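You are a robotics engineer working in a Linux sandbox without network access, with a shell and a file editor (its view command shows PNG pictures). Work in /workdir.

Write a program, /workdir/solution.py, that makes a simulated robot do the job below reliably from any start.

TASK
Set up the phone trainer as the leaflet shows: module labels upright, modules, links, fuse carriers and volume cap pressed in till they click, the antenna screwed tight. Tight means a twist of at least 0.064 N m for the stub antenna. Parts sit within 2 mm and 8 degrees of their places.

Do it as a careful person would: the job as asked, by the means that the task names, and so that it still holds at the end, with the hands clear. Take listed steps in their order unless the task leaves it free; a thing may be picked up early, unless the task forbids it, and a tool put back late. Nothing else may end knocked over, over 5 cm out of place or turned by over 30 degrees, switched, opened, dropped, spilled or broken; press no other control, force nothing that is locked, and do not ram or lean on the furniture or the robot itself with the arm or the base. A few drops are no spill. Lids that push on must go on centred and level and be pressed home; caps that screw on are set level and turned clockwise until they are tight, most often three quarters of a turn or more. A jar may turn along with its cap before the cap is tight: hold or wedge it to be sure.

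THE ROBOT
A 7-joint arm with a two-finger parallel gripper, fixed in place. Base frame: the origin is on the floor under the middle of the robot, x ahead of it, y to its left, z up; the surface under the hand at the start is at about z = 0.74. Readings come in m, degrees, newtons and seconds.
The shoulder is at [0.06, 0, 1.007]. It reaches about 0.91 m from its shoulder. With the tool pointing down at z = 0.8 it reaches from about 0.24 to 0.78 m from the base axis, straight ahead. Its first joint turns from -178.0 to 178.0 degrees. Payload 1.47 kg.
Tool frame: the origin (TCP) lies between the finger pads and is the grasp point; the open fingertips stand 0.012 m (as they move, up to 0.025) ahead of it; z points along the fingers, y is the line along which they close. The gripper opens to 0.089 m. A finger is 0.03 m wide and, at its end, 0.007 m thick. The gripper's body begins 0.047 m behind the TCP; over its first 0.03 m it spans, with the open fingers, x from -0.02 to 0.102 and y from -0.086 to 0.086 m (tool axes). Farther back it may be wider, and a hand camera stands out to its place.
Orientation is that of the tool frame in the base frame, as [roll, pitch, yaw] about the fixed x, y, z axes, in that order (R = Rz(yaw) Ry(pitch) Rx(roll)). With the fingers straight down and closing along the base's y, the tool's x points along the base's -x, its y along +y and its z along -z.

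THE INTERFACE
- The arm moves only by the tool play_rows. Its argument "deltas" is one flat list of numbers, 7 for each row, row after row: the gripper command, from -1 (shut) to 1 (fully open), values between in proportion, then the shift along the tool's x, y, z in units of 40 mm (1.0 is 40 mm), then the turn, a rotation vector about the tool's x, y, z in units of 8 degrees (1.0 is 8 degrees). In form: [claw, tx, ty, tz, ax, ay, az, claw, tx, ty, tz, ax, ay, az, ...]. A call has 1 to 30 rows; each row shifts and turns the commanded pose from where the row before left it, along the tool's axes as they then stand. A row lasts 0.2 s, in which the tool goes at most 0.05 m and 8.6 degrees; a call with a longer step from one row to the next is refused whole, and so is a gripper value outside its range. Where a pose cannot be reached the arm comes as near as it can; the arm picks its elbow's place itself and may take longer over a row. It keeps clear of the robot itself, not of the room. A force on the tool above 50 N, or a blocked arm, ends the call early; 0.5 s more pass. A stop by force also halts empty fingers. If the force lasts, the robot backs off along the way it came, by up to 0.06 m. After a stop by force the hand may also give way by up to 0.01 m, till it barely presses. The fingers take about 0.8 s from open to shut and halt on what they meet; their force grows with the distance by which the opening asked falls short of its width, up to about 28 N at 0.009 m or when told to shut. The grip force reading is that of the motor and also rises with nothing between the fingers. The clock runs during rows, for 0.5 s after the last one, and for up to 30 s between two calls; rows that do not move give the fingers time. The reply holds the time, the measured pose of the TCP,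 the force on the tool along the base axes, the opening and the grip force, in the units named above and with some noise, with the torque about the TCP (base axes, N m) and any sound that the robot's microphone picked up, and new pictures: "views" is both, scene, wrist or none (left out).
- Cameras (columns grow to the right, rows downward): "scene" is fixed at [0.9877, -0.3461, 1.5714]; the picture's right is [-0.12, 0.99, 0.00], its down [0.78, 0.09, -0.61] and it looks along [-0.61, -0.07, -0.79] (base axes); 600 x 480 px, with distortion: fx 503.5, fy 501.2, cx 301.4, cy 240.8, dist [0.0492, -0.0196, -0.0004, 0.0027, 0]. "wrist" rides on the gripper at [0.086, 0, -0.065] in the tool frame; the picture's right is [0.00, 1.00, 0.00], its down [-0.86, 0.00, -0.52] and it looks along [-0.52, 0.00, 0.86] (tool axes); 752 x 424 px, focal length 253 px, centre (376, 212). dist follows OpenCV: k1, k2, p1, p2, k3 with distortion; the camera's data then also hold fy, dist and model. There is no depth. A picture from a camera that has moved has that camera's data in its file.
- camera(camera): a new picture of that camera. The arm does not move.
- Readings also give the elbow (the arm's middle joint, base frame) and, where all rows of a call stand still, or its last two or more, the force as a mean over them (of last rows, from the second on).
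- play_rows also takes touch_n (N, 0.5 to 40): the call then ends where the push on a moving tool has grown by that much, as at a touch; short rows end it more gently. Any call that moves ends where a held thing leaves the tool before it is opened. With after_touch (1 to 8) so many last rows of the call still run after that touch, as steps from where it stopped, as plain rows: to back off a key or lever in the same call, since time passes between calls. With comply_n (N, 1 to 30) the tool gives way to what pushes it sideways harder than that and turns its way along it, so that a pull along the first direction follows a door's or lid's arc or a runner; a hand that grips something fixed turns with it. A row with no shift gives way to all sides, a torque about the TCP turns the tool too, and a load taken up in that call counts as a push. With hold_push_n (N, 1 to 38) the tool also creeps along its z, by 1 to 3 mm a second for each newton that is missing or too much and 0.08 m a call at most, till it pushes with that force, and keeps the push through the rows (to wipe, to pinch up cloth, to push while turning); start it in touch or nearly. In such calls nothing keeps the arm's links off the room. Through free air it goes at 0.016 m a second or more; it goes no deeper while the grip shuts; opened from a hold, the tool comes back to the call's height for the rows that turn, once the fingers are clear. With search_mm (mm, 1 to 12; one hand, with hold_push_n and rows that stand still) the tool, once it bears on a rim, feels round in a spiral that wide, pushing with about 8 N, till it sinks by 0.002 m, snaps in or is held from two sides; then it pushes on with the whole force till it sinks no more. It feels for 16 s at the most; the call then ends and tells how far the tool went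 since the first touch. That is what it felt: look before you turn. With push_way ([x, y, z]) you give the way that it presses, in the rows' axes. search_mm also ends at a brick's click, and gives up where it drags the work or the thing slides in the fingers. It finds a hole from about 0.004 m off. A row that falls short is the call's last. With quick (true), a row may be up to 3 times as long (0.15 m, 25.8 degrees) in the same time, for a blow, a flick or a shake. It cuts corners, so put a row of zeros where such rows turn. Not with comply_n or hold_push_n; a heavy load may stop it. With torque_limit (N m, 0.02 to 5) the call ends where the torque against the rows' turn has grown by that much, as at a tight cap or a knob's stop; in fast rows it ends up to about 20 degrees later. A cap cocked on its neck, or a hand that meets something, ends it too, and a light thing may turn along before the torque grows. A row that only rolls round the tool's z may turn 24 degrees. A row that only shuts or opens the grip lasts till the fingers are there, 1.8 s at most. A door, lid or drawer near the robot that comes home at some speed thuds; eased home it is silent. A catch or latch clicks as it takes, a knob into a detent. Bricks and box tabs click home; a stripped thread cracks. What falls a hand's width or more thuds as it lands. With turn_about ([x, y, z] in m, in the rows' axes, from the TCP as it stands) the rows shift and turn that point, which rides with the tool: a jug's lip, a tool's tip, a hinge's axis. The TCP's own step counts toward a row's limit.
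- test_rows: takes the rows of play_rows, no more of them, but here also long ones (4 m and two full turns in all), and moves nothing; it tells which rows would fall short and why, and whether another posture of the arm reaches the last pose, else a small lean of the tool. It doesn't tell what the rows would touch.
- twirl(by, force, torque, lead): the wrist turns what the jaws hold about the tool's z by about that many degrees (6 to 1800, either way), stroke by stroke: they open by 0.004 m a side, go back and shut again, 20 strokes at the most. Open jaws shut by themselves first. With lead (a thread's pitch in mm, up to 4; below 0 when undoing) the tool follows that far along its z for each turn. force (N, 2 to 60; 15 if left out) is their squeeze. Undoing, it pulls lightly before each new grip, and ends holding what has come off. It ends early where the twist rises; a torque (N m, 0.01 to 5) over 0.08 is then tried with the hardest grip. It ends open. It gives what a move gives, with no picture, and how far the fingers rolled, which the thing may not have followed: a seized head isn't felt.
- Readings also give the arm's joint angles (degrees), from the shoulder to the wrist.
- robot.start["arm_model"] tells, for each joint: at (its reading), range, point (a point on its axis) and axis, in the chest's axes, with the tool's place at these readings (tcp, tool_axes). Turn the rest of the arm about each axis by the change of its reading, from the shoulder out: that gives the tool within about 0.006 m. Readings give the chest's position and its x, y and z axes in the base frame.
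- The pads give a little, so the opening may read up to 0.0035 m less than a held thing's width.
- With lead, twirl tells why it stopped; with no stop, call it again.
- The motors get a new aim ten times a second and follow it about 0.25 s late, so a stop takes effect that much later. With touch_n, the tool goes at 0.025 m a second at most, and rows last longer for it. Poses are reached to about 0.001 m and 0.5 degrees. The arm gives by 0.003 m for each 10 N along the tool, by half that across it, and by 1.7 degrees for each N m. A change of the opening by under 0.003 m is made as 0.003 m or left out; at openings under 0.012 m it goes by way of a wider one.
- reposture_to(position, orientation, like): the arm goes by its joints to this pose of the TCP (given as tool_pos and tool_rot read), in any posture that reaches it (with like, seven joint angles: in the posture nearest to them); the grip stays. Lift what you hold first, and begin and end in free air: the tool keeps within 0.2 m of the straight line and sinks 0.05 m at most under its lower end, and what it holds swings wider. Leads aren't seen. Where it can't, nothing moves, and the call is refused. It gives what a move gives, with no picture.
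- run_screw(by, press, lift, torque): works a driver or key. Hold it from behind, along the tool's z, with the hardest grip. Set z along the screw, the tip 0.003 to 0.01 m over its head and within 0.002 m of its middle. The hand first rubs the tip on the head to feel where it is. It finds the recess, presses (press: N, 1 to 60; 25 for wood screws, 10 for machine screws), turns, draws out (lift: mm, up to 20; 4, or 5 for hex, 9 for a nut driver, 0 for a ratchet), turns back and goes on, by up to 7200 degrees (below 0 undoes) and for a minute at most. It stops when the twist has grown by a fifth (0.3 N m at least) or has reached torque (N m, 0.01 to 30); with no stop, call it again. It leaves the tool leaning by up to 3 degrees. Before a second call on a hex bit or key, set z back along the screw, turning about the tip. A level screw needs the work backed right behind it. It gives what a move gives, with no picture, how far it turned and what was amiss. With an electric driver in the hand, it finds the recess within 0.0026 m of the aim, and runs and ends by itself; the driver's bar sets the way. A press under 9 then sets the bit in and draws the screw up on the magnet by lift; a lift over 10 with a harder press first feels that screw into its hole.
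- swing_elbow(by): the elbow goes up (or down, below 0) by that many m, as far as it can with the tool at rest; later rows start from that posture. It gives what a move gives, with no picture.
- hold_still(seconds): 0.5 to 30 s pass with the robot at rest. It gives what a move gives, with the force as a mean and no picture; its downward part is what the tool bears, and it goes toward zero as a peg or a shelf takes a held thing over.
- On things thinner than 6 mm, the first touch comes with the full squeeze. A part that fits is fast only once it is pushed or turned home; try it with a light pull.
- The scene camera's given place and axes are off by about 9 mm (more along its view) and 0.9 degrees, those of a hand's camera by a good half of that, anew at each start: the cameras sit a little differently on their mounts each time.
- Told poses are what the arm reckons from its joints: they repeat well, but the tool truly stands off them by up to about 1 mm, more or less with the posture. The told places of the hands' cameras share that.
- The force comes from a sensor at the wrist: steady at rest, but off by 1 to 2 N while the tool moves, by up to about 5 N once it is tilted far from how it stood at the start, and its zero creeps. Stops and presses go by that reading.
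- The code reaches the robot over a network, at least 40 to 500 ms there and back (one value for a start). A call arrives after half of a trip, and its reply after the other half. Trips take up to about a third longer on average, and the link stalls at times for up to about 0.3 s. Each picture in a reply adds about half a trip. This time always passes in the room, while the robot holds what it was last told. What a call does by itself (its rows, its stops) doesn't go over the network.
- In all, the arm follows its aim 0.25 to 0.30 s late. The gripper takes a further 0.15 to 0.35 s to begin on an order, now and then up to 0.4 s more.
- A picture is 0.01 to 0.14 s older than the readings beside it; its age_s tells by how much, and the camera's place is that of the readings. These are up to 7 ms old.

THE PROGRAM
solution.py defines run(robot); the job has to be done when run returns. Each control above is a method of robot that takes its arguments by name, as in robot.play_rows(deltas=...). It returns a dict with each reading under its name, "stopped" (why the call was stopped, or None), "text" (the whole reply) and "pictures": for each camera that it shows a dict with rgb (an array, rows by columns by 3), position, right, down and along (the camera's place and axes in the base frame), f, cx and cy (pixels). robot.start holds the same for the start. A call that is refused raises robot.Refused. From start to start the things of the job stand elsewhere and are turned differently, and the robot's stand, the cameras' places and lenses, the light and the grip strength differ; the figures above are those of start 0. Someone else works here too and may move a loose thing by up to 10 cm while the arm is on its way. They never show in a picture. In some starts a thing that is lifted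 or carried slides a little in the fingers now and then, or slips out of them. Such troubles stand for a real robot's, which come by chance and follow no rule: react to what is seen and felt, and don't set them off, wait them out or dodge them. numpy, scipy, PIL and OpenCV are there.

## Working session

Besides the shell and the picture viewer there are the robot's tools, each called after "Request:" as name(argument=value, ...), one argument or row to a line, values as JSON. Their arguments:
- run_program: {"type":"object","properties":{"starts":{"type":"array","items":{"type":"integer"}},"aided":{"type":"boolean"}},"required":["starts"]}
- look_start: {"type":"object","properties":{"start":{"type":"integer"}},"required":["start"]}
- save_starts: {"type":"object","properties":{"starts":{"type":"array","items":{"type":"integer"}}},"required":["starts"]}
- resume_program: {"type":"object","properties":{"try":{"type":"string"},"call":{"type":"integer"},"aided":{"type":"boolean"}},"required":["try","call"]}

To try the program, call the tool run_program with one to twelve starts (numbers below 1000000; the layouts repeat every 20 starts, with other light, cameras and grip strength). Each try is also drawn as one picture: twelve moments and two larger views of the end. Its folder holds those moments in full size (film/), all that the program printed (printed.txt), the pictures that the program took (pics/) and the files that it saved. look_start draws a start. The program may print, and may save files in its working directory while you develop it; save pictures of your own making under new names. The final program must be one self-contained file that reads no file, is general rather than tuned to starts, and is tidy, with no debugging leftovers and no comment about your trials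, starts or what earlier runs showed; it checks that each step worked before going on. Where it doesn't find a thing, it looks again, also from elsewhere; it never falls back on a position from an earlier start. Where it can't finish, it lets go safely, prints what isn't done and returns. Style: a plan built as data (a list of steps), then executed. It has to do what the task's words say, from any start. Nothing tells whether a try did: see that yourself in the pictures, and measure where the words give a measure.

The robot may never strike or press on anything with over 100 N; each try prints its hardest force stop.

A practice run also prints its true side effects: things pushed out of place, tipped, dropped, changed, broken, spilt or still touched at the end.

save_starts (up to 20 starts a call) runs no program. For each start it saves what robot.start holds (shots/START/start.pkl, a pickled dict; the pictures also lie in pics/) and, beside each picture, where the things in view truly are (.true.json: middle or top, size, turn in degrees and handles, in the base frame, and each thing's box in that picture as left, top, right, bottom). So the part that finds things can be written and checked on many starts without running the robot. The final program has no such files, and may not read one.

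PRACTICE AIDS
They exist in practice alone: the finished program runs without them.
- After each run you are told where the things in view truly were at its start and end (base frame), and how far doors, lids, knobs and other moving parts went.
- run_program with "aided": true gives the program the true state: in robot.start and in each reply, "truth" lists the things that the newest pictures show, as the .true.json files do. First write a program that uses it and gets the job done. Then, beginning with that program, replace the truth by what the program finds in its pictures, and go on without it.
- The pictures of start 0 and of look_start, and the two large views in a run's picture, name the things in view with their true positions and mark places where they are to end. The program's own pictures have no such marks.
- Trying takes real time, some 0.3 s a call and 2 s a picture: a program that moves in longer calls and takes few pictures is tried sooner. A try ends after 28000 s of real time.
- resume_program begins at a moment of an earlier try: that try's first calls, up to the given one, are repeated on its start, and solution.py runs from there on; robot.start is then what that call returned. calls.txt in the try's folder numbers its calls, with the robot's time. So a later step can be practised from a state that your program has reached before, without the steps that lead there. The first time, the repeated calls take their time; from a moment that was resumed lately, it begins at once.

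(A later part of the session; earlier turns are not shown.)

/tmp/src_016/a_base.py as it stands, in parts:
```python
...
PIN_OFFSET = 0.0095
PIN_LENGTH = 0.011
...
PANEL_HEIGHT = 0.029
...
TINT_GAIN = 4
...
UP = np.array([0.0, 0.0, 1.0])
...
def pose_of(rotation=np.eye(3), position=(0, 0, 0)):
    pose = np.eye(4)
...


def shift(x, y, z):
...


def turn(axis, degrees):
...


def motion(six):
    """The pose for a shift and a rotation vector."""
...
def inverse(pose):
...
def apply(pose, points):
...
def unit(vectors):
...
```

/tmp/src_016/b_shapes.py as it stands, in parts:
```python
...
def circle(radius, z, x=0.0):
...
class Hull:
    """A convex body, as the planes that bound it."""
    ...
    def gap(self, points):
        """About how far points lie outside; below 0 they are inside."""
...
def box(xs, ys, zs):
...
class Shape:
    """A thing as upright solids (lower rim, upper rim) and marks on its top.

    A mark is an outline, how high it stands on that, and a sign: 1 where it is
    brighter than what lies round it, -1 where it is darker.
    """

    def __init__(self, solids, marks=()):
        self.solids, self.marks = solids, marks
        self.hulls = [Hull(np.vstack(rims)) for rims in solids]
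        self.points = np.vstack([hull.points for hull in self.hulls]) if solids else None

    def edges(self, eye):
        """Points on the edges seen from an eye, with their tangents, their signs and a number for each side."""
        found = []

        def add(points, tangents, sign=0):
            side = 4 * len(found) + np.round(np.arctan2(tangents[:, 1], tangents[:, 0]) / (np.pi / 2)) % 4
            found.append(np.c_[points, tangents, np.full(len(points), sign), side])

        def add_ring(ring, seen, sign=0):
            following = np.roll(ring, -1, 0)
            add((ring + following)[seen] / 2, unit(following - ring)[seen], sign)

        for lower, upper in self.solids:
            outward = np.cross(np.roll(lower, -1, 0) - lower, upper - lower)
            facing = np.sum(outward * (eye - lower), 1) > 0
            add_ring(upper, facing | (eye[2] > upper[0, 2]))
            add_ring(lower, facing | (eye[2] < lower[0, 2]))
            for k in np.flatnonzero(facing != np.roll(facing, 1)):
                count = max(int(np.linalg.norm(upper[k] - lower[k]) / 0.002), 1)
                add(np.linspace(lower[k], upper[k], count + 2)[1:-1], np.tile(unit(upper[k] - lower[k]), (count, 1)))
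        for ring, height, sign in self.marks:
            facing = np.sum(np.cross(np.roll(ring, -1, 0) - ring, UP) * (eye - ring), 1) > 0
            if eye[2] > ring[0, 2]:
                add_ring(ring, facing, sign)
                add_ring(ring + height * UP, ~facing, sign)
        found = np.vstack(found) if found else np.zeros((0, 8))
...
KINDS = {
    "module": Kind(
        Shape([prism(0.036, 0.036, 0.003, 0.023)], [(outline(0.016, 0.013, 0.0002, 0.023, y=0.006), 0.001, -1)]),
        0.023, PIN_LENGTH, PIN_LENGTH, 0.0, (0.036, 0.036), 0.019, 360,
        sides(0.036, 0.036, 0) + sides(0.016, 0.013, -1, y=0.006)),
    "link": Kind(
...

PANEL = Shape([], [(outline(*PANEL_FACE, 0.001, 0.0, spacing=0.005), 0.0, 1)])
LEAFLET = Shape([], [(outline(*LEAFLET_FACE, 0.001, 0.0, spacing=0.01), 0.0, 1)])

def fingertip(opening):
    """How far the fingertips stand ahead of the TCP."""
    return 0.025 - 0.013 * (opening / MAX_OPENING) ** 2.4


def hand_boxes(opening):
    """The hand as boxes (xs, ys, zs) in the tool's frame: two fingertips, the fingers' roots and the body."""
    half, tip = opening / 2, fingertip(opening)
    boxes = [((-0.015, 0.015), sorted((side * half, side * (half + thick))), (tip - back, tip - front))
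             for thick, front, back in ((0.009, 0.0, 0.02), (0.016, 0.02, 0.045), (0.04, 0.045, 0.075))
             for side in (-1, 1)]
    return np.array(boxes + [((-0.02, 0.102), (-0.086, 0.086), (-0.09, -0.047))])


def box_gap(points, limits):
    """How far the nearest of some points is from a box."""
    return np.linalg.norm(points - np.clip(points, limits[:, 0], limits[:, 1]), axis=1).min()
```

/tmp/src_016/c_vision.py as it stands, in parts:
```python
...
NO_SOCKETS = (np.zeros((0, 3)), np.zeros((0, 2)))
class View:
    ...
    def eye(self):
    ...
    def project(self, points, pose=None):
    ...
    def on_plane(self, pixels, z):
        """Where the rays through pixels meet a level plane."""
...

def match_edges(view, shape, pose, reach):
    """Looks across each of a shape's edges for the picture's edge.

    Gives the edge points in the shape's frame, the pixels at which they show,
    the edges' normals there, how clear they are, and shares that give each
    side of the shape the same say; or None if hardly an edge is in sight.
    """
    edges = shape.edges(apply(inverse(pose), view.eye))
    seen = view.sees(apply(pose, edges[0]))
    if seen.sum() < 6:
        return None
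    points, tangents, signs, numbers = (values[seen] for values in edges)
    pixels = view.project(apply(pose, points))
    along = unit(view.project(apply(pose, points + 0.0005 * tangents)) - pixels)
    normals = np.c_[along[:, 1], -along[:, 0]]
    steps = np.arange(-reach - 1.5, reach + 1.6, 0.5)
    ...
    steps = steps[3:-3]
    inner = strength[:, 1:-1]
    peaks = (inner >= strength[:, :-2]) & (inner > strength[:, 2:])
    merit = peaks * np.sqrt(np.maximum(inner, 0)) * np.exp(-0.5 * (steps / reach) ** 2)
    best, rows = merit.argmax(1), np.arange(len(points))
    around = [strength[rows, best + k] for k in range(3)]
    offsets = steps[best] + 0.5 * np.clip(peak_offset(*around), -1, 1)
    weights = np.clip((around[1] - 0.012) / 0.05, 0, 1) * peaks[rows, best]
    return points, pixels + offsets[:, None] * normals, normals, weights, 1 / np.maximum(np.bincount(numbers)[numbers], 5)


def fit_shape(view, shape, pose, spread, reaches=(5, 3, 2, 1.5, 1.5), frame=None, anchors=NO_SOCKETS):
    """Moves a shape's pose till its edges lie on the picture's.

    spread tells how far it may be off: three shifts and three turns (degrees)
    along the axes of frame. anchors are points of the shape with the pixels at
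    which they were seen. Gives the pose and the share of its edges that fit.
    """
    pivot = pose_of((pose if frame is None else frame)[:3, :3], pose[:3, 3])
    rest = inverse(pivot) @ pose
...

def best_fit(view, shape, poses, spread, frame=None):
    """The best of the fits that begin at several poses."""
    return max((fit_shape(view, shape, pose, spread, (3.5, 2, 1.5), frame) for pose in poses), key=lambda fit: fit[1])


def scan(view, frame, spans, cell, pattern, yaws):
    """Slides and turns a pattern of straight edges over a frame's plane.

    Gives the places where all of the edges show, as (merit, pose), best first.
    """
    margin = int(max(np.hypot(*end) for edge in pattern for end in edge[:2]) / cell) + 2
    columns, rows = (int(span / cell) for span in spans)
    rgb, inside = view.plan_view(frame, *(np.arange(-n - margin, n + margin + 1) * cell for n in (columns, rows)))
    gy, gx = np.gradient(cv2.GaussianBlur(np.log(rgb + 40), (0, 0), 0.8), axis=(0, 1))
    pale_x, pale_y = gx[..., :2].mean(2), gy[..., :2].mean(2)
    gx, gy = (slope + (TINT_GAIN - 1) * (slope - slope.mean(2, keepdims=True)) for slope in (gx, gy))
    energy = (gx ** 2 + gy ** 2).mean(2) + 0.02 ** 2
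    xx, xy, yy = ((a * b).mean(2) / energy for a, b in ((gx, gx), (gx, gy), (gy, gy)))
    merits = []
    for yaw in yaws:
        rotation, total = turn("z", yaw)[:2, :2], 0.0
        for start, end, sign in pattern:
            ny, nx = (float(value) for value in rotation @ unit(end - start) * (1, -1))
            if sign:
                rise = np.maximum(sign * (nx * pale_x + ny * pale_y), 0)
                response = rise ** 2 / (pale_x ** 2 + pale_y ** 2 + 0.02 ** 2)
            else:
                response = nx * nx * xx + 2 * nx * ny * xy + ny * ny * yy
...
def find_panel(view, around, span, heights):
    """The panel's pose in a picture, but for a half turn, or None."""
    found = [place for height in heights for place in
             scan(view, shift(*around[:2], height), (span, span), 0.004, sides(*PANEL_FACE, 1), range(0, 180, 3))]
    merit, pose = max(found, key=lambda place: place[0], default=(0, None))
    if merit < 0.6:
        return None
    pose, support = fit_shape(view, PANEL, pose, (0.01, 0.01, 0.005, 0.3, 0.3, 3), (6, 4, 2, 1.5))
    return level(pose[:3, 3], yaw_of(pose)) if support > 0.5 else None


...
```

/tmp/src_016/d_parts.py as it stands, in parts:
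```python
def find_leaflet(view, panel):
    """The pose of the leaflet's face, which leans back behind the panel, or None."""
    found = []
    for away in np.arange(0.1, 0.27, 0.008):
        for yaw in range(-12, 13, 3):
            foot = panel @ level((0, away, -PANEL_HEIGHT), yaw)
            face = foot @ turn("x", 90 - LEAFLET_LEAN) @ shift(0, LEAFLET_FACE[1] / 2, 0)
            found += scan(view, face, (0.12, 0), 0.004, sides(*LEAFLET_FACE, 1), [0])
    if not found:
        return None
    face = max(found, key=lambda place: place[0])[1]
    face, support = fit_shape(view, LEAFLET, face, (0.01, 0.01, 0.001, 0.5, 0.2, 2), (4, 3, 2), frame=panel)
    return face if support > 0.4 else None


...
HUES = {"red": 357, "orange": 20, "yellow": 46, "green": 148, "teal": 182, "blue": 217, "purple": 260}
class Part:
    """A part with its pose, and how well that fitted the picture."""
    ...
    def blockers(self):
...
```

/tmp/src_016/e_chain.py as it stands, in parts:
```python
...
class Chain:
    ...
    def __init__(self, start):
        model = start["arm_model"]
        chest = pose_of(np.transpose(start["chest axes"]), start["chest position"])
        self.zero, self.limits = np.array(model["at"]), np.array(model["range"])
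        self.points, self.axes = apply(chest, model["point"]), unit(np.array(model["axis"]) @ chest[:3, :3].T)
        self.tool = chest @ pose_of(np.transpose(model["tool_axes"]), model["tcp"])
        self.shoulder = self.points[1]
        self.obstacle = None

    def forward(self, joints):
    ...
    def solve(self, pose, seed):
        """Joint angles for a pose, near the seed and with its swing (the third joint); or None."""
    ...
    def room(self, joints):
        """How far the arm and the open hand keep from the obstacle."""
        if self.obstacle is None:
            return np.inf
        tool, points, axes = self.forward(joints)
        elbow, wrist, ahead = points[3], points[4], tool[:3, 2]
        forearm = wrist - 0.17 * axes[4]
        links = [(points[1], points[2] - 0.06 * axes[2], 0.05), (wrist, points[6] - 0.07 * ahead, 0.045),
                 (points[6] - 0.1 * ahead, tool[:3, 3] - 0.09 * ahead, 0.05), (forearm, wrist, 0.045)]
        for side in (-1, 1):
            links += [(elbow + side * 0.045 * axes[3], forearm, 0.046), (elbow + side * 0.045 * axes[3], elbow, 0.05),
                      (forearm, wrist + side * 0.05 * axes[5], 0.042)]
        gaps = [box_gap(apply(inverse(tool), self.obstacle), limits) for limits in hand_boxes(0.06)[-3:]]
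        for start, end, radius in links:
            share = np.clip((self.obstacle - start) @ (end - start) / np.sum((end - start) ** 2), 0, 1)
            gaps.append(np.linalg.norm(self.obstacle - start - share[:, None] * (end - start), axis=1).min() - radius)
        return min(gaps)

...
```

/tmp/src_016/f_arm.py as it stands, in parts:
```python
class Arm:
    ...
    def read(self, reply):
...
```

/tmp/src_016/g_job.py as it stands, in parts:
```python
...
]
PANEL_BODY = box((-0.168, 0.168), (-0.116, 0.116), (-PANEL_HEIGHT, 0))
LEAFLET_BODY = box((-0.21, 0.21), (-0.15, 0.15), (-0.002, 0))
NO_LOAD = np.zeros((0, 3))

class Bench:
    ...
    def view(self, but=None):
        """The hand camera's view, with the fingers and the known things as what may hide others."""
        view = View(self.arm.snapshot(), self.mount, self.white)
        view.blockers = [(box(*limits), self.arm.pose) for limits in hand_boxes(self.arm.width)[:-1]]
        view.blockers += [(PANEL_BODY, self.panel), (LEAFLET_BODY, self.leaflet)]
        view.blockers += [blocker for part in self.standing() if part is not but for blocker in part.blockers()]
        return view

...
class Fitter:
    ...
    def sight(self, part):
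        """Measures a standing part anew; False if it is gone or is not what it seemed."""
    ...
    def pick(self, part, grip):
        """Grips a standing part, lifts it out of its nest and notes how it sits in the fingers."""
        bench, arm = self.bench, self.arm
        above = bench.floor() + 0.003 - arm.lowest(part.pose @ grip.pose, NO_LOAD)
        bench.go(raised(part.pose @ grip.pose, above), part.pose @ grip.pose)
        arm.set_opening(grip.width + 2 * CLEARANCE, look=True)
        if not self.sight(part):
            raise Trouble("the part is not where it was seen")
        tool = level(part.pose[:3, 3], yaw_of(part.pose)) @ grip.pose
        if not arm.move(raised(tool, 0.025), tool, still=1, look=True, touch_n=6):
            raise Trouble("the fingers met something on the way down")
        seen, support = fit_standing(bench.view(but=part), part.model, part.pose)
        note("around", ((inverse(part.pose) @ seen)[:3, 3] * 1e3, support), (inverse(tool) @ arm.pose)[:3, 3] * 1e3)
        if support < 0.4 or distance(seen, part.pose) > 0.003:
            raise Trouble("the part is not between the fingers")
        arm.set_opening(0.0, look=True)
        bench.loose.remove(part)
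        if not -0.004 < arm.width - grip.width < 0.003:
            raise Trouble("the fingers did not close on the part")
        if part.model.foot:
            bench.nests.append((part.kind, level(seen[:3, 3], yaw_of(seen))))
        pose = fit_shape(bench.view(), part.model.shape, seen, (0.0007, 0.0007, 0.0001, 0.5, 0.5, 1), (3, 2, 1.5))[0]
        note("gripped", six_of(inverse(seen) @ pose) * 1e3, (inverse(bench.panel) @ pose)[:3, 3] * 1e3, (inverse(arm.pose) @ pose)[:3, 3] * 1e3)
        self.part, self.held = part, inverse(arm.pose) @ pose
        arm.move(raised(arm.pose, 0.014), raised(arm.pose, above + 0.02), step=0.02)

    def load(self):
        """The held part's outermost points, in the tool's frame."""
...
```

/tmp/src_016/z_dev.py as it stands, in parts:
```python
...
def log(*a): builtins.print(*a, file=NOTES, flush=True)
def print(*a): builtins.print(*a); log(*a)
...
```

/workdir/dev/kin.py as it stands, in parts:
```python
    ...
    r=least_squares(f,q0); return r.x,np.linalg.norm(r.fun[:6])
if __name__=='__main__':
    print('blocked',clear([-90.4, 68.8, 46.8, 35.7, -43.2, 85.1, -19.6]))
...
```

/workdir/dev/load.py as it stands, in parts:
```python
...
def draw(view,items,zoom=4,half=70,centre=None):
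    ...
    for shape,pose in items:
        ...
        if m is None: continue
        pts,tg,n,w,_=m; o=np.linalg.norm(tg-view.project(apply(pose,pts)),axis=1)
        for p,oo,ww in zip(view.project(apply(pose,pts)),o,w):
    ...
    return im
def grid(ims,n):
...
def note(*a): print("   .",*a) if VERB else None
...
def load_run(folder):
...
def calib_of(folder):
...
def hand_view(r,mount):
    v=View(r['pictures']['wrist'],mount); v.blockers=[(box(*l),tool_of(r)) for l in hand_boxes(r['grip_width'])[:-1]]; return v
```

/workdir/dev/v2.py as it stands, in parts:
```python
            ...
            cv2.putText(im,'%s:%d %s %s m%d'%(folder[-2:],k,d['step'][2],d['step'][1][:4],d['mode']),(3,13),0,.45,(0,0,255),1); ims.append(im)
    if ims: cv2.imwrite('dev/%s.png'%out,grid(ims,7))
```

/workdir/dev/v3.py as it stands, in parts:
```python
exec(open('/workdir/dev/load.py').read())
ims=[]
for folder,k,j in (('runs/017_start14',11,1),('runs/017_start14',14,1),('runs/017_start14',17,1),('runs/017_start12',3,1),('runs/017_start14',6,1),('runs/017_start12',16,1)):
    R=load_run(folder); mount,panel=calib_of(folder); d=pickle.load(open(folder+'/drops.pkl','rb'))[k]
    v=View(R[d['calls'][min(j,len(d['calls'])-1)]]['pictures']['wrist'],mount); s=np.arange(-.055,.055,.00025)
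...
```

View /workdir/dev/a.png

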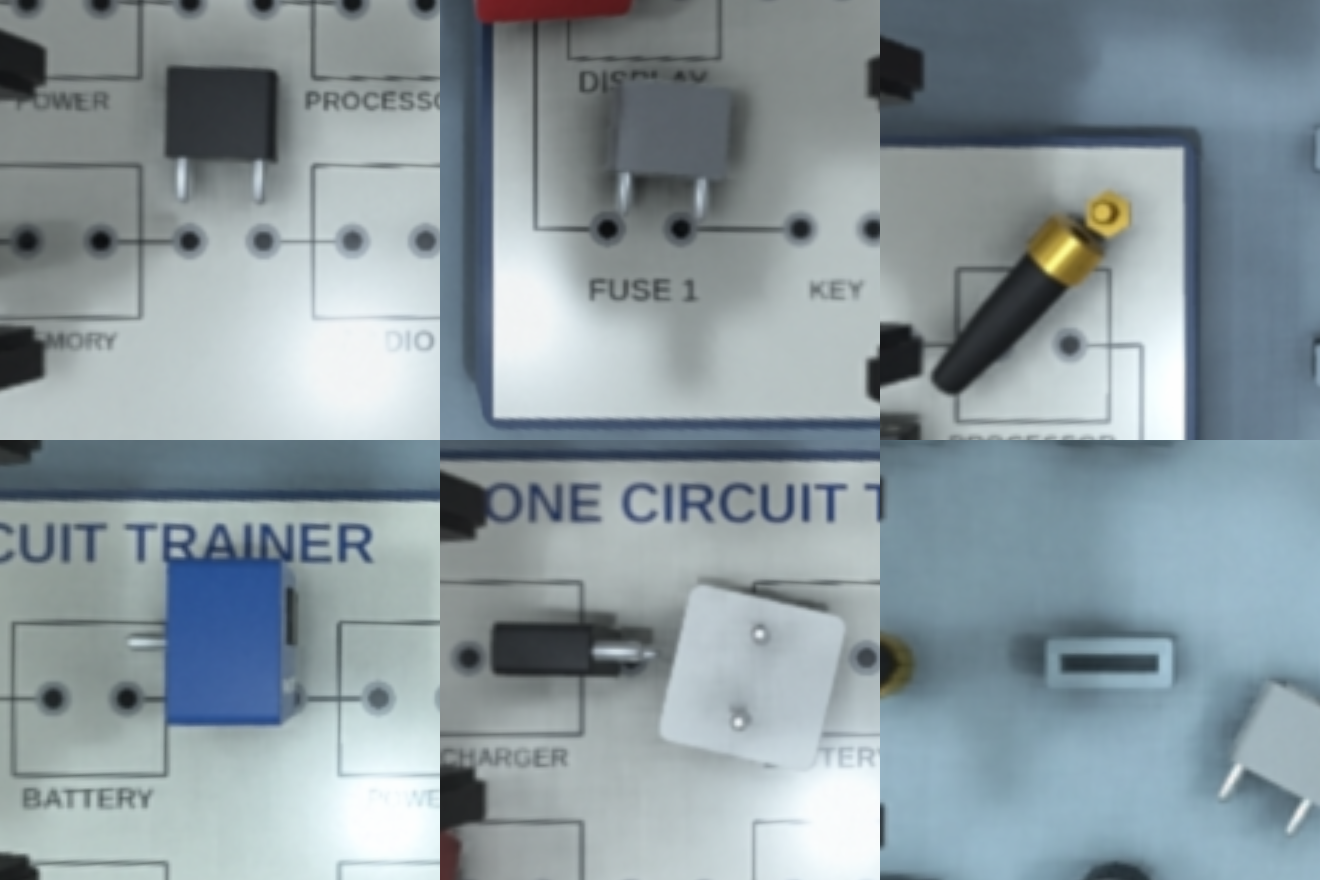

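```bash
cd /workdir && python - <<'EOF'
p='src/b_shapes.py'; s=open(p).read()
s=s.replace('''    """A thing as upright solids (lower rim, upper rim) and marks on its top.

    A mark is an outline, how high it stands on that, and a sign: 1 where it is
    brighter than what lies round it, -1 where it is darker.
    """

    def __init__(self, solids, marks=()):
        self.solids, self.marks = solids, marks
        self.hulls = [Hull(np.vstack(rims)) for rims in solids]
        self.points = np.vstack([hull.points for hull in self.hulls]) if solids else None
''','''    """A thing as upright solids (lower rim, upper rim), marks on its top and pins below.

    A mark is an outline, how high it stands on that, and a sign: 1 where it is
    brighter than what lies round it, -1 where it is darker.
    """

    def __init__(self, solids, marks=(), pins=()):
        self.solids, self.marks, self.pins = solids, marks, pins
        self.hulls = [Hull(np.vstack(rims)) for rims in solids]
        self.points = np.vstack([np.zeros((0, 3)), *itertools.chain(*solids, *pins)])
''')
s=s.replace('''        for lower, upper in self.solids:
            outward = np.cross(np.roll(lower, -1, 0) - lower, upper - lower)
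            facing = np.sum(outward * (eye - lower), 1) > 0
            add_ring(upper, facing | (eye[2] > upper[0, 2]))
            add_ring(lower, facing | (eye[2] < lower[0, 2]))
''','''        for number, (lower, upper) in enumerate([*self.solids, *self.pins]):
            outward = np.cross(np.roll(lower, -1, 0) - lower, upper - lower)
            facing = np.sum(outward * (eye - lower), 1) > 0
            if number < len(self.solids):
                add_ring(upper, facing | (eye[2] > upper[0, 2]))
                add_ring(lower, facing | (eye[2] < lower[0, 2]))
''')
s=s.replace('''PANEL = Shape([]''','''PINS = [(circle(0.0016, -PIN_LENGTH, x), circle(0.0021, 0.0, x)) for x in (-PIN_OFFSET, PIN_OFFSET)]
WHOLE_SHAPES = {kind: Shape(model.shape.solids, model.shape.marks, PINS if model.foot else ())
                for kind, model in KINDS.items()}
PANEL = Shape([]''')
old=s[s.index("def hand_boxes"):s.index("def box_gap")]
s=s.replace(old,'''def finger_boxes(opening):
    """The fingers as boxes (xs, ys, zs) in the tool's frame, from their tips to their roots."""
    half, tip = opening / 2, fingertip(opening)
    return np.array([((-0.015, 0.015), sorted((side * half, side * (half + thick))), (tip - back, tip - front))
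                     for thick, front, back in ((0.009, 0.0, 0.02), (0.016, 0.02, 0.045), (0.04, 0.045, 0.075))
                     for side in (-1, 1)])


def hand_boxes(opening):
    """The fingers, the wrist, the gripper's body and its camera."""
    return np.array([*finger_boxes(opening), ((-0.05, 0.05), (-0.05, 0.05), (-0.2, -0.09)),
                     ((-0.02, 0.076), (-0.086, 0.086), (-0.09, -0.047)),
                     ((0.076, 0.102), (-0.086, 0.086), (-0.09, -0.07))])


''')
open(p,'w').write(s)

p='src/e_chain.py'; s=open(p).read()
s=s.replace("gaps = [box_gap(apply(inverse(tool), self.obstacle), limits) for limits in hand_boxes(0.06)[-3:]]",
"gaps = [box_gap(apply(inverse(tool), self.obstacle), limits) for limits in self.hand]")
s=s.replace("        self.obstacle = None\n","        self.hand = [*finger_boxes(0.06)[-2:], np.array([(-0.02, 0.102), (-0.086, 0.086), (-0.09, -0.047)])]\n        self.obstacle = None\n")
open(p,'w').write(s)
p='src/g_job.py'; s=open(p).read()
s=s.replace("for limits in hand_boxes(self.arm.width)[:-1]]","for limits in finger_boxes(self.arm.width)]")
open(p,'w').write(s)
p='dev/load.py'; s=open(p).read()
s=s.replace("hand_boxes(r['grip_width'])[:-1]","finger_boxes(r['grip_width'])")
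open(p,'w').write(s)

p='src/c_vision.py'; s=open(p).read()
old=s[s.index("def fit_shape"):s.index("def best_fit")]
new='''def fit_shape(views, shape, pose, spread, reaches=(5, 3, 2, 1.5, 1.5), frame=None, anchors=NO_SOCKETS):
    """Moves a shape's pose till its edges lie on those in some pictures.

    spread tells how far it may be off: three shifts and three turns (degrees)
    along the axes of frame. anchors are points of the shape with the pixels at
    which the first view saw them. Gives the pose and the share of its edges that fit.
    """
    pivot = pose_of((pose if frame is None else frame)[:3, :3], pose[:3, 3])
    rest = inverse(pivot) @ pose
    scale = np.r_[spread[:3], np.radians(spread[3:])]
    state, support, count = np.zeros(6), 0.0, 2 * len(anchors[0])
    fixed = Match(views[0], *(np.repeat(values, 2, 0) for values in anchors), np.tile(np.eye(2), (count // 2, 1)),
                  np.full(count, 8.0), np.zeros(count))

    def placed(values):
        return pivot @ motion(values * scale) @ rest

    def misses(values):
        pose = placed(values)
        return np.concatenate([np.sum((match.view.project(apply(pose, match.points)) - match.pixels) * match.normals, 1)
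                               for match in matches])

    for reach in reaches:
        matches = [fixed, *filter(None, (match_edges(view, shape, placed(state), reach) for view in views))]
        weights = np.concatenate([match.weights for match in matches])
        shares = np.concatenate([match.shares for match in matches])
        miss = misses(state)
        slopes = np.stack([(misses(state + 0.01 * step) - miss) / 0.01 for step in np.eye(6)], 1)
        change = np.zeros(6)
        for width in (0.6 * reach, 0.35 * reach, 0.3 * reach):
            trust = weights / (1 + ((miss + slopes @ change) / width) ** 2) ** 2
            change = np.linalg.solve(slopes.T @ (trust[:, None] * slopes) + np.eye(6),
                                     -slopes.T @ (trust * miss) - state)
        state += change
        fits = np.minimum(1.5 * weights, 1) / (1 + (miss + slopes @ change) ** 4)
        support = np.average(fits, weights=shares) if shares.any() else 0.0
    return placed(state), support


'''
s=s.replace(old,new)
s=s.replace("fit_shape(view, shape, pose, spread, (3.5","fit_shape([view], shape, pose, spread, (3.5")
s=s.replace("fit_shape(view, PANEL","fit_shape([view], PANEL").replace("fit_shape(view, LEAFLET","fit_shape([view], LEAFLET")
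old=s[s.index("def match_edges"):s.index("    edges = shape.edges(apply(inverse(pose), view.eye))")]
s=s.replace(old,'''# A shape's edge points, the pixels at which a view shows them, the edges' normals
# there, how clear they are, and shares that give each side of the shape the same say.
Match = namedtuple("Match", "view points pixels normals weights shares")


def match_edges(view, shape, pose, reach):
    """Looks across each of a shape's edges for the picture's edge; None if hardly an edge is in sight."""
''')
s=s.replace("    return points, pixels + offsets[:, None] * normals, normals, weights, 1 / np.maximum(np.bincount(numbers)[numbers], 5)",
"    shares = 1 / np.maximum(np.bincount(numbers)[numbers], 5)\n    return Match(view, points, pixels + offsets[:, None] * normals, normals, weights, shares)")
old=s[s.index("    gy, gx = np.gradient(cv2.GaussianBlur(np.log(rgb + 40)"):s.index("    merits = []\n    for yaw in yaws:")]
s=s.replace(old,"    (pale_x, pale_y), (xx, xy, yy) = edge_field(rgb)\n")
s=s.replace("def scan(view,",'''def edge_field(rgb):
    """A picture's slopes of brightness, and the tensor (xx, xy, yy) that tells which way its edges face."""
    gy, gx = np.gradient(cv2.GaussianBlur(np.log(rgb + 40), (0, 0), 0.8), axis=(0, 1))
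    pale = gx[..., :2].mean(2), gy[..., :2].mean(2)
    gx, gy = (slope + (TINT_GAIN - 1) * (slope - slope.mean(2, keepdims=True)) for slope in (gx, gy))
    energy = (gx ** 2 + gy ** 2).mean(2) + 0.02 ** 2
    return pale, [(a * b).mean(2) / energy for a, b in ((gx, gx), (gx, gy), (gy, gy))]


def scan(view,''')
open(p,'w').write(s)
import re
for p in ('src/d_parts.py','src/g_job.py'):
    s=open(p).read()
    s=s.replace("fit_shape(view,","fit_shape([view],").replace("fit_shape(bench.view(),","fit_shape([bench.view()],")
    open(p,'w').write(s)
p='dev/load.py'; s=open(p).read()
s=s.replace("pts,tg,n,w,_=m","_,pts,tg,n,w,_=m"); open(p,'w').write(s)
EOF
cat > src/d_tumbled.py <<'EOF'
# ---------------------------------------------------------------- parts that have fallen

def colour_map(view, colour):
    """How much each pixel looks like a patch of a colour that belongs to none of the known things."""
    grey_levels = np.clip(view.rgb * 160 / view.white, 1, 255).astype(np.uint8)
    near, wide = (cv2.medianBlur(grey_levels, size).astype(np.float32) for size in (7, 91))
    hue, tint, bright = cv2.split(cv2.cvtColor(near / 160, cv2.COLOR_RGB2HSV))
    light = wide.mean(2) / 160
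    if colour in HUES:
        fitting = (np.abs((hue - HUES[colour] + 180) % 360 - 180) < 20) & (tint > 0.28)
    elif colour == "black":
        fitting = (bright < 0.55 * light) & (tint < 0.3)
    else:
        fitting = (bright > (0.35 if colour == "grey" else 0.6) * light) & (tint < 0.16)
    change = np.log(near / wide)
    contrast = np.hypot(change.mean(2), TINT_GAIN * change.std(2))
    likeness = np.float32(fitting * np.tanh(contrast / 0.3))
    for hull, pose in view.blockers:
        if hull is not PANEL_BODY:
            rim = cv2.convexHull(np.int32(np.clip(view.project(apply(pose, hull.points)), -9999, 9999)))
            cv2.fillConvexPoly(likeness, rim, 0)
            cv2.polylines(likeness, [rim], True, 0, 5)
    return likeness


def patches(view, colour, size):
    """The pixels at which patches of a colour show, about size pixels wide, the clearest first."""
    likeness = colour_map(view, colour)
    merit = cv2.GaussianBlur(likeness, (0, 0), size / 4) - 0.7 * cv2.GaussianBlur(likeness, (0, 0), size)
    peaks = np.argwhere((merit == cv2.dilate(merit, np.ones((int(size),) * 2))) & (merit > 0.12))
    return sorted(((merit[y, x], np.array([x, y])) for y, x in peaks), key=lambda peak: -peak[0])


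def rested(kind, rotation, place):
    """The pose of a part that is turned so, with its body's middle over a place and its lowest point level with it."""
    middle = apply(rotation, (0, 0, KINDS[kind].top / 2))
    return shift(*(place - (*middle[:2], apply(rotation, WHOLE_SHAPES[kind].points)[:, 2].min()))) @ rotation


def fit_fallen(views, kind, colour, place):
    """The part that lies, turned any way, near a place on the ground, as several views show it."""
    model, shape = KINDS[kind], WHOLE_SHAPES[kind]
    fields = [np.dstack([cv2.GaussianBlur(layer, (0, 0), 1.5) for layer in edge_field(view.rgb)[1]]) for view in views]
    likenesses = [colour_map(view, colour) for view in views]
    steps = np.arange(-0.012, 0.0121, 0.003)
    offsets = np.array(list(itertools.product(steps, steps, (-0.007, 0, 0.007))))
    inner = (shape.hulls[-1].points[::9] - model.top / 2 * UP) * 0.75 + model.top / 2 * UP

    def values(image, view, points):
        middle = points.mean(0)
        pixels = view.project(points) + (view.project(middle + offsets) - view.project(middle))[:, None]
        return cv2.remap(image, np.float32(pixels), None, cv2.INTER_LINEAR)

    def rated(pose):
        merit = np.zeros(len(offsets))
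        for view, field, likeness in zip(views, fields, likenesses):
            points, tangents = (row[::2] for row in shape.edges(apply(inverse(pose), view.eye))[:2])
            ny, nx = unit(view.project(apply(pose, points + 0.0005 * tangents)) - view.project(apply(pose, points))).T
            across = np.sum(values(field, view, apply(pose, points)) * np.c_[nx * nx, -2 * nx * ny, ny * ny], 2)
            merit += across.mean(1) + 0.3 * values(likeness, view, apply(pose, inner)).mean(1)
        return merit.max(), shift(*offsets[merit.argmax()]) @ pose

    rotations = [turn("z", yaw) @ turn("x", tilt) @ turn("z", roll)
                 for tilt in range(0, 181, 30) for roll in range(0, 180 if model.repeat and tilt % 180 else 1, 45)
                 for yaw in range(0, 360, 15)]
    starts = sorted((rated(rested(kind, rotation, place)) for rotation in rotations), key=lambda start: -start[0])
    spread = (0.004, 0.004, 0.004, 10, 10, 10 if model.repeat else 0.01)
    fits = [fit_shape(views, shape, pose @ turn("z", half), spread, (4, 3, 2, 1.5))
            for _, pose in starts[:12] for half in range(0, max(model.repeat, 1), 180)]
    pose, support = max(fits, key=lambda fit: fit[1])
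    note("fallen", round(support, 2), starts[0][0] / len(views), [round(f[1], 2) for f in fits])
    likeness = np.mean([values(image, view, apply(pose, inner))[len(offsets) // 2].mean() for image, view in zip(likenesses, views)])
    return Part(kind, colour, pose, support), likeness


EOF
python - <<'EOF'
p='/workdir/src/g_job.py'; s=open(p).read()
a='''PANEL_BODY = box((-0.168, 0.168), (-0.116, 0.116), (-PANEL_HEIGHT, 0))
LEAFLET_BODY = box((-0.21, 0.21), (-0.15, 0.15), (-0.002, 0))
'''
open(p,'w').write(s.replace(a,''))
p='/workdir/src/b_shapes.py'; s=open(p).read()
s=s.replace("\n\ndef fingertip",a+"\n\ndef fingertip"); open(p,'w').write(s)
EOF
cat > dev/t30.py <<'EOF'
# fallen parts: patches and fits
exec(open('/workdir/dev/load.py').read())
def drop_views(R,mount,panel,d,calls=None):
    out=[]
    for n in calls or d['calls']:
        v=hand_view(R[n],mount); v.white=d['white']; v.blockers+=[(PANEL_BODY,panel),(LEAFLET_BODY,d['leaflet'])]
        v.blockers+=[b for p in [Part(*p) for p in d['loose']]+[Part(s[1],s[2],panel@shift(*s[3],0)) for s in d['mounted']] for b in p.blockers()]
        out.append(v)
    return out
if __name__=='__main__':
  ims=[]
  for folder in sys.argv[2:]:
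    R=load_run(folder); mount,panel=calib_of(folder); D=pickle.load(open(folder+'/drops.pkl','rb'))
    for k,d in enumerate(D):
        if len(d['calls'])<2: continue
        _,kind,colour,_=d['step']; V=drop_views(R,mount,panel,d); t=time.time()
        size=(.036 if kind=='module' else .02)*253/.24; P=[]
        for m,px in patches(V[0],colour,size):
            q=V[0].on_plane(px,panel[2,3]+.01); g=0
            if PANEL_BODY.gap(apply(inverse(panel),q-.012*UP))>0: g=-PANEL_HEIGHT; q=V[0].on_plane(px,panel[2,3]+g+.01)
            uv=apply(inverse(panel),q); dist=np.linalg.norm(uv[:2]-d['at'][:2])
            if dist<.2 and abs(uv[1])<.16: P.append((m-dist*1.5,m,q-.01*UP,uv))
        P.sort(key=lambda p:-p[0]); res=[]
        for _,m,q,uv in P[:1]:
            part,like=fit_fallen(V,kind,colour,q); res.append(part)
            print(folder[-2:],k,colour,kind[:4],len(V),'m',[round(float(p[1]),2) for p in P[:4]],'sup %.2f like %.2f'%(part.support,like),'at',(inverse(panel)@part.pose)[:3,3]*1e3,'up',part.pose[2,:3],'%.0fs'%(time.time()-t),flush=True)
            im=np.hstack([draw(v,[(WHOLE_SHAPES[kind],part.pose)],1.7,38) for v in V[:2]]); cv2.putText(im,'%s:%d %.2f'%(folder[-2:],k,part.support),(3,13),0,.45,(0,0,255),1); ims.append(im)
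        if not P: print(folder[-2:],k,colour,kind,'no patch')
  cv2.imwrite('dev/%s.png'%sys.argv[1],grid(ims,6))
EOF
export OMP_NUM_THREADS=1 OPENBLAS_NUM_THREADS=1; python dev/t30.py a runs/017_start12 runs/018_start13 > /tmp/a.txt 2>&1 & python dev/t30.py b runs/017_start14 runs/018_start16 > /tmp/b.txt 2>&1; wait; cat /tmp/a.txt /tmp/b.txt | sed 's/  */ /g'
```

```text
12 0 orange modu 2 m [0.69, 0.52] sup 0.78 like 0.85 at [-294.54 9.96 -5.79] up [ 0.99 -0.12 -0.06] 3s
12 1 green modu 3 m [0.68] sup 0.89 like 0.41 at [-354.72 44.99 -3.59] up [-0.02 0.01 -1. ] 5s
12 2 red modu 3 m [0.8, 0.18] sup 0.81 like 0.89 at [-197.22 -27.68 -11.73] up [-0.89 -0.01 0.46] 4s
12 3 blue modu 3 m [0.79] sup 0.76 like 0.98 at [-13.02 75.8 19.6 ] up [-1. -0. -0.01] 4s
12 4 yellow modu 3 m [0.66, 0.62] sup 0.82 like 0.93 at [-41.95 -14.13 11.11] up [0.01 0.54 0.84] 4s
12 5 purple modu 3 m [0.81] sup 0.45 like 0.62 at [-173.47 44.63 -7.36] up [0.97 0. 0.26] 4s
12 6 white modu 3 m [0.55, 0.57, 0.55, 0.49] sup 0.38 like 0.36 at [-185.45 -26.75 1.42] up [-0.06 -0.35 -0.94] 4s
12 7 black link 3 m [0.81, 0.8, 0.66, 0.45] sup 0.65 like 0.60 at [197.97 18.16 -20.08] up [-0.01 0.99 -0.14] 3s
12 8 black link 3 m [0.79, 0.63, 0.76, 0.37] sup 0.74 like 1.00 at [-1.46 -0.78 8.44] up [ 0. 1. -0.] 3s
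12 9 black link 3 m [0.73, 0.76, 0.79, 0.74] sup 0.89 like 0.98 at [83.16 61.9 3.01] up [ 0.02 -0.01 1. ] 3s
12 10 black link 3 m [0.8, 0.79, 0.77, 0.66] sup 0.77 like 1.00 at [-1.08 -1.26 7.21] up [-0.02 1. 0.06] 3s
12 11 black link 3 m [0.75, 0.76, 0.78, 0.8] sup 0.77 like 1.00 at [-0.25 -2.15 7.06] up [0.04 1. 0.06] 3s
12 12 black link 3 m [0.82, 0.76, 0.77, 0.72] sup 0.77 like 0.93 at [205.88 159.69 -21.36] up [ 0.03 1. -0.06] 3s
12 13 red link 3 m [0.78] sup 0.76 like 0.67 at [ 70.24 -88.84 6.32] up [-0.15 0.99 0.08] 3s
12 14 red link 3 m [0.75, 0.75] sup 0.78 like 1.00 at [ 68.72 -59.46 7.37] up [0.01 0.93 0.37] 3s
12 15 grey fuse 3 m [0.7, 0.7, 0.58, 0.57] sup 0.46 like 0.92 at [225.96 156.1 -24.93] up [-0.09 0.45 0.89] 3s
12 16 grey fuse 3 m [0.71, 0.75, 0.69, 0.68] sup 0.26 like 0.40 at [436.63 73.94 -13. ] up [-0.01 0.42 0.91] 3s
12 17 black ante 3 m [0.8, 0.72, 0.75, 0.6] sup 0.41 like 0.69 at [193.16 148.57 -32.06] up [-0.01 0.47 0.89] 1s
13 0 black link 3 m [0.8, 0.33, 0.3, 0.3] sup 0.81 like 0.64 at [-79.98 44.7 7.27] up [ 0. 1. -0.05] 3s
13 1 black link 3 m [0.81, 0.55, 0.53, 0.39] sup 0.86 like 0.70 at [185.13 124.68 -19.78] up [0.37 0.86 0.35] 3s
13 2 black link 3 m [0.81, 0.79, 0.59, 0.59] sup 0.84 like 0.82 at [185.37 124.5 -20.44] up [0.27 0.88 0.4 ] 3s
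13 3 black link 3 m [0.8, 0.82, 0.34, 0.31] sup 0.75 like 0.99 at [-83.37 -26.47 5.9 ] up [0.02 1. 0.09] 3s
13 4 black link 3 m [0.74, 0.8, 0.72, 0.53] sup 0.88 like 0.89 at [271.61 52.09 3.2 ] up [ 0.01 -0.01 -1. ] 3s
13 5 black link 3 m [0.8, 0.79, 0.78, 0.76] sup 0.78 like 0.99 at [ 90.47 -13.33 5.89] up [-0. 1. 0.03] 3s
13 6 red link 3 m [0.78] sup 0.96 like 1.00 at [-76.05 -64.06 1.57] up [-0.01 0.01 1. ] 3s
13 7 red link 3 m [0.79, 0.74] sup 0.71 like 0.97 at [ 96.78 -64.7 13.02] up [ 1. -0.02 0.05] 3s
13 8 grey fuse 3 m [0.69, 0.56, 0.51, 0.6] sup 0.31 like 0.56 at [58.01 30.18 3.2 ] up [ 0.03 -0.1 0.99] 3s
13 9 black ante 3 m [0.8, 0.8, 0.74, 0.75] sup 0.42 like 0.63 at [212.68 22.8 -28.86] up [-0. 0.54 0.84] 2s
14 0 orange modu 3 m [0.83] sup 0.86 like 1.00 at [-205.46 55.97 -5.45] up [ 0.01 0.01 -1. ] 4s
14 1 green modu 3 m [0.42] sup 0.51 like 0.23 at [-322.17 81.61 -13.23] up [-0. 0.86 -0.51] 4s
14 2 red modu 3 m [0.71, 0.18] sup 0.87 like 0.79 at [-154.39 0.64 10.78] up [ 0.01 -0.55 0.84] 4s
14 3 teal modu 2 m [0.82] sup 0.87 like 0.98 at [-304.66 3.02 1.17] up [ 0.61 -0.02 -0.79] 3s
14 4 yellow modu 3 m [0.82] sup 0.87 like 0.67 at [-228.2 -48.26 -10.81] up [-1. -0. 0.04] 4s
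14 5 white modu 3 m [0.57, 0.54, 0.56, 0.37] sup 0.47 like 0.42 at [-134.65 52.76 9.71] up [0. 0.89 0.45] 4s
14 6 black link 3 m [0.77, 0.68, 0.47, 0.18] sup 0.80 like 1.00 at [-96.55 62.88 13.28] up [1. 0.01 0. ] 3s
14 7 black link 3 m [0.8, 0.58, 0.44, 0.33] sup 0.71 like 0.64 at [236.57 94.48 -23.76] up [-0.04 1. 0.04] 3s
14 8 black link 3 m [0.81, 0.82, 0.56, 0.53] sup 0.80 like 1.00 at [283.21 36.93 -17.51] up [ 0.03 0.97 -0.26] 3s
14 9 black link 3 m [0.79, 0.59, 0.48, 0.38] sup 0.74 like 1.00 at [-75.93 16.51 6.41] up [0. 1. 0.09] 3s
14 10 black link 3 m [0.78, 0.79, 0.57, 0.54] sup 0.76 like 0.76 at [-76.22 16.73 4.07] up [0.67 0.74 0.11] 3s
14 11 black link 3 m [0.79, 0.71, 0.81, 0.76] sup 0.75 like 1.00 at [84.53 20.29 7.52] up [0.01 1. 0.07] 3s
14 12 red link 3 m [0.79, 0.64] sup 0.79 like 0.84 at [100.92 -47.74 4.98] up [ 0.72 -0.69 0.09] 3s
14 13 red link 3 m [0.74, 0.8, 0.74] sup 0.47 like 0.69 at [106.64 -43.22 14.37] up [-0.1 0.99 -0.01] 3s
14 14 grey fuse 2 m [0.54, 0.5, 0.58, 0.43] sup 0.55 like 0.88 at [-143.74 -100.11 -2.37] up [ 0.01 0.99 -0.12] 2s
14 15 grey fuse 3 m [0.69, 0.56, 0.61, 0.7] sup 0.83 like 0.73 at [282.99 36.5 -17.69] up [-0.05 0.97 -0.25] 3s
14 16 black volu 2 m [0.25, 0.28, 0.22, 0.16] sup 0.54 like 0.21 at [337.57 -6.16 -19.92] up [-0.02 0.84 -0.55] 1s
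14 17 black ante 3 m [0.73, 0.81, 0.75, 0.76] sup 0.88 like 0.94 at [139.39 90.16 9. ] up [ 0. 1. -0.08] 2s
16 0 black link 3 m [0.69, 0.23] sup 0.79 like 0.36 at [-79.98 40.92 6.61] up [-0.09 1. -0.02] 3s
16 1 black link 3 m [0.69, 0.66, 0.59, 0.47] sup 0.79 like 0.93 at [246.49 51.44 -14.59] up [ 0.66 -0.03 0.75] 3s
16 2 black link 3 m [0.81, 0.72, 0.61, 0.57] sup 0.57 like 0.66 at [219.72 -9.84 -11.93] up [ 0.03 0.87 -0.49] 3s
16 3 black link 3 m [0.63, 0.76, 0.62, 0.7] sup 0.80 like 0.92 at [310.46 51.81 -6.11] up [ 0.66 0.01 -0.75] 3s
16 4 black link 3 m [0.81, 0.47] sup 0.74 like 0.65 at [-79.81 41.18 5.72] up [ 0.71 -0.7 -0.1 ] 3s
16 5 black link 3 m [0.79, 0.59, 0.67, 0.81] sup 0.57 like 0.74 at [213.06 -17.55 -16.19] up [-0.04 -0.06 -1. ] 3s
16 6 red link 3 m [0.74] sup 0.96 like 1.00 at [203.82 -70.93 -18.42] up [-0.01 0. 1. ] 3s
16 7 red link 3 m [0.83, 0.75, 0.2, 0.19] sup 0.70 like 0.78 at [185.65 18.66 -22.17] up [-0. 0.99 -0.12] 3s
16 8 grey fuse 3 m [0.65, 0.65, 0.67, 0.66] sup 0.62 like 0.81 at [85.08 1.53 9.02] up [0.4 0.08 0.91] 3s
16 9 grey fuse 3 m [0.63, 0.67, 0.68, 0.7] sup 0.60 like 0.45 at [ 22.33 -52.04 6.68] up [0.16 0.98 0.15] 3s
16 10 black volu 3 m [0.82, 0.78, 0.81, 0.48] sup 0.51 like 1.00 at [216.65 -22.61 -4.83] up [-0.02 0.55 -0.83] 1s
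16 11 black ante 3 m [0.81, 0.64, 0.76, 0.68] sup 0.51 like 0.88 at [230.12 -25.4 -25.41] up [0. 0.48 0.87] 1s
```

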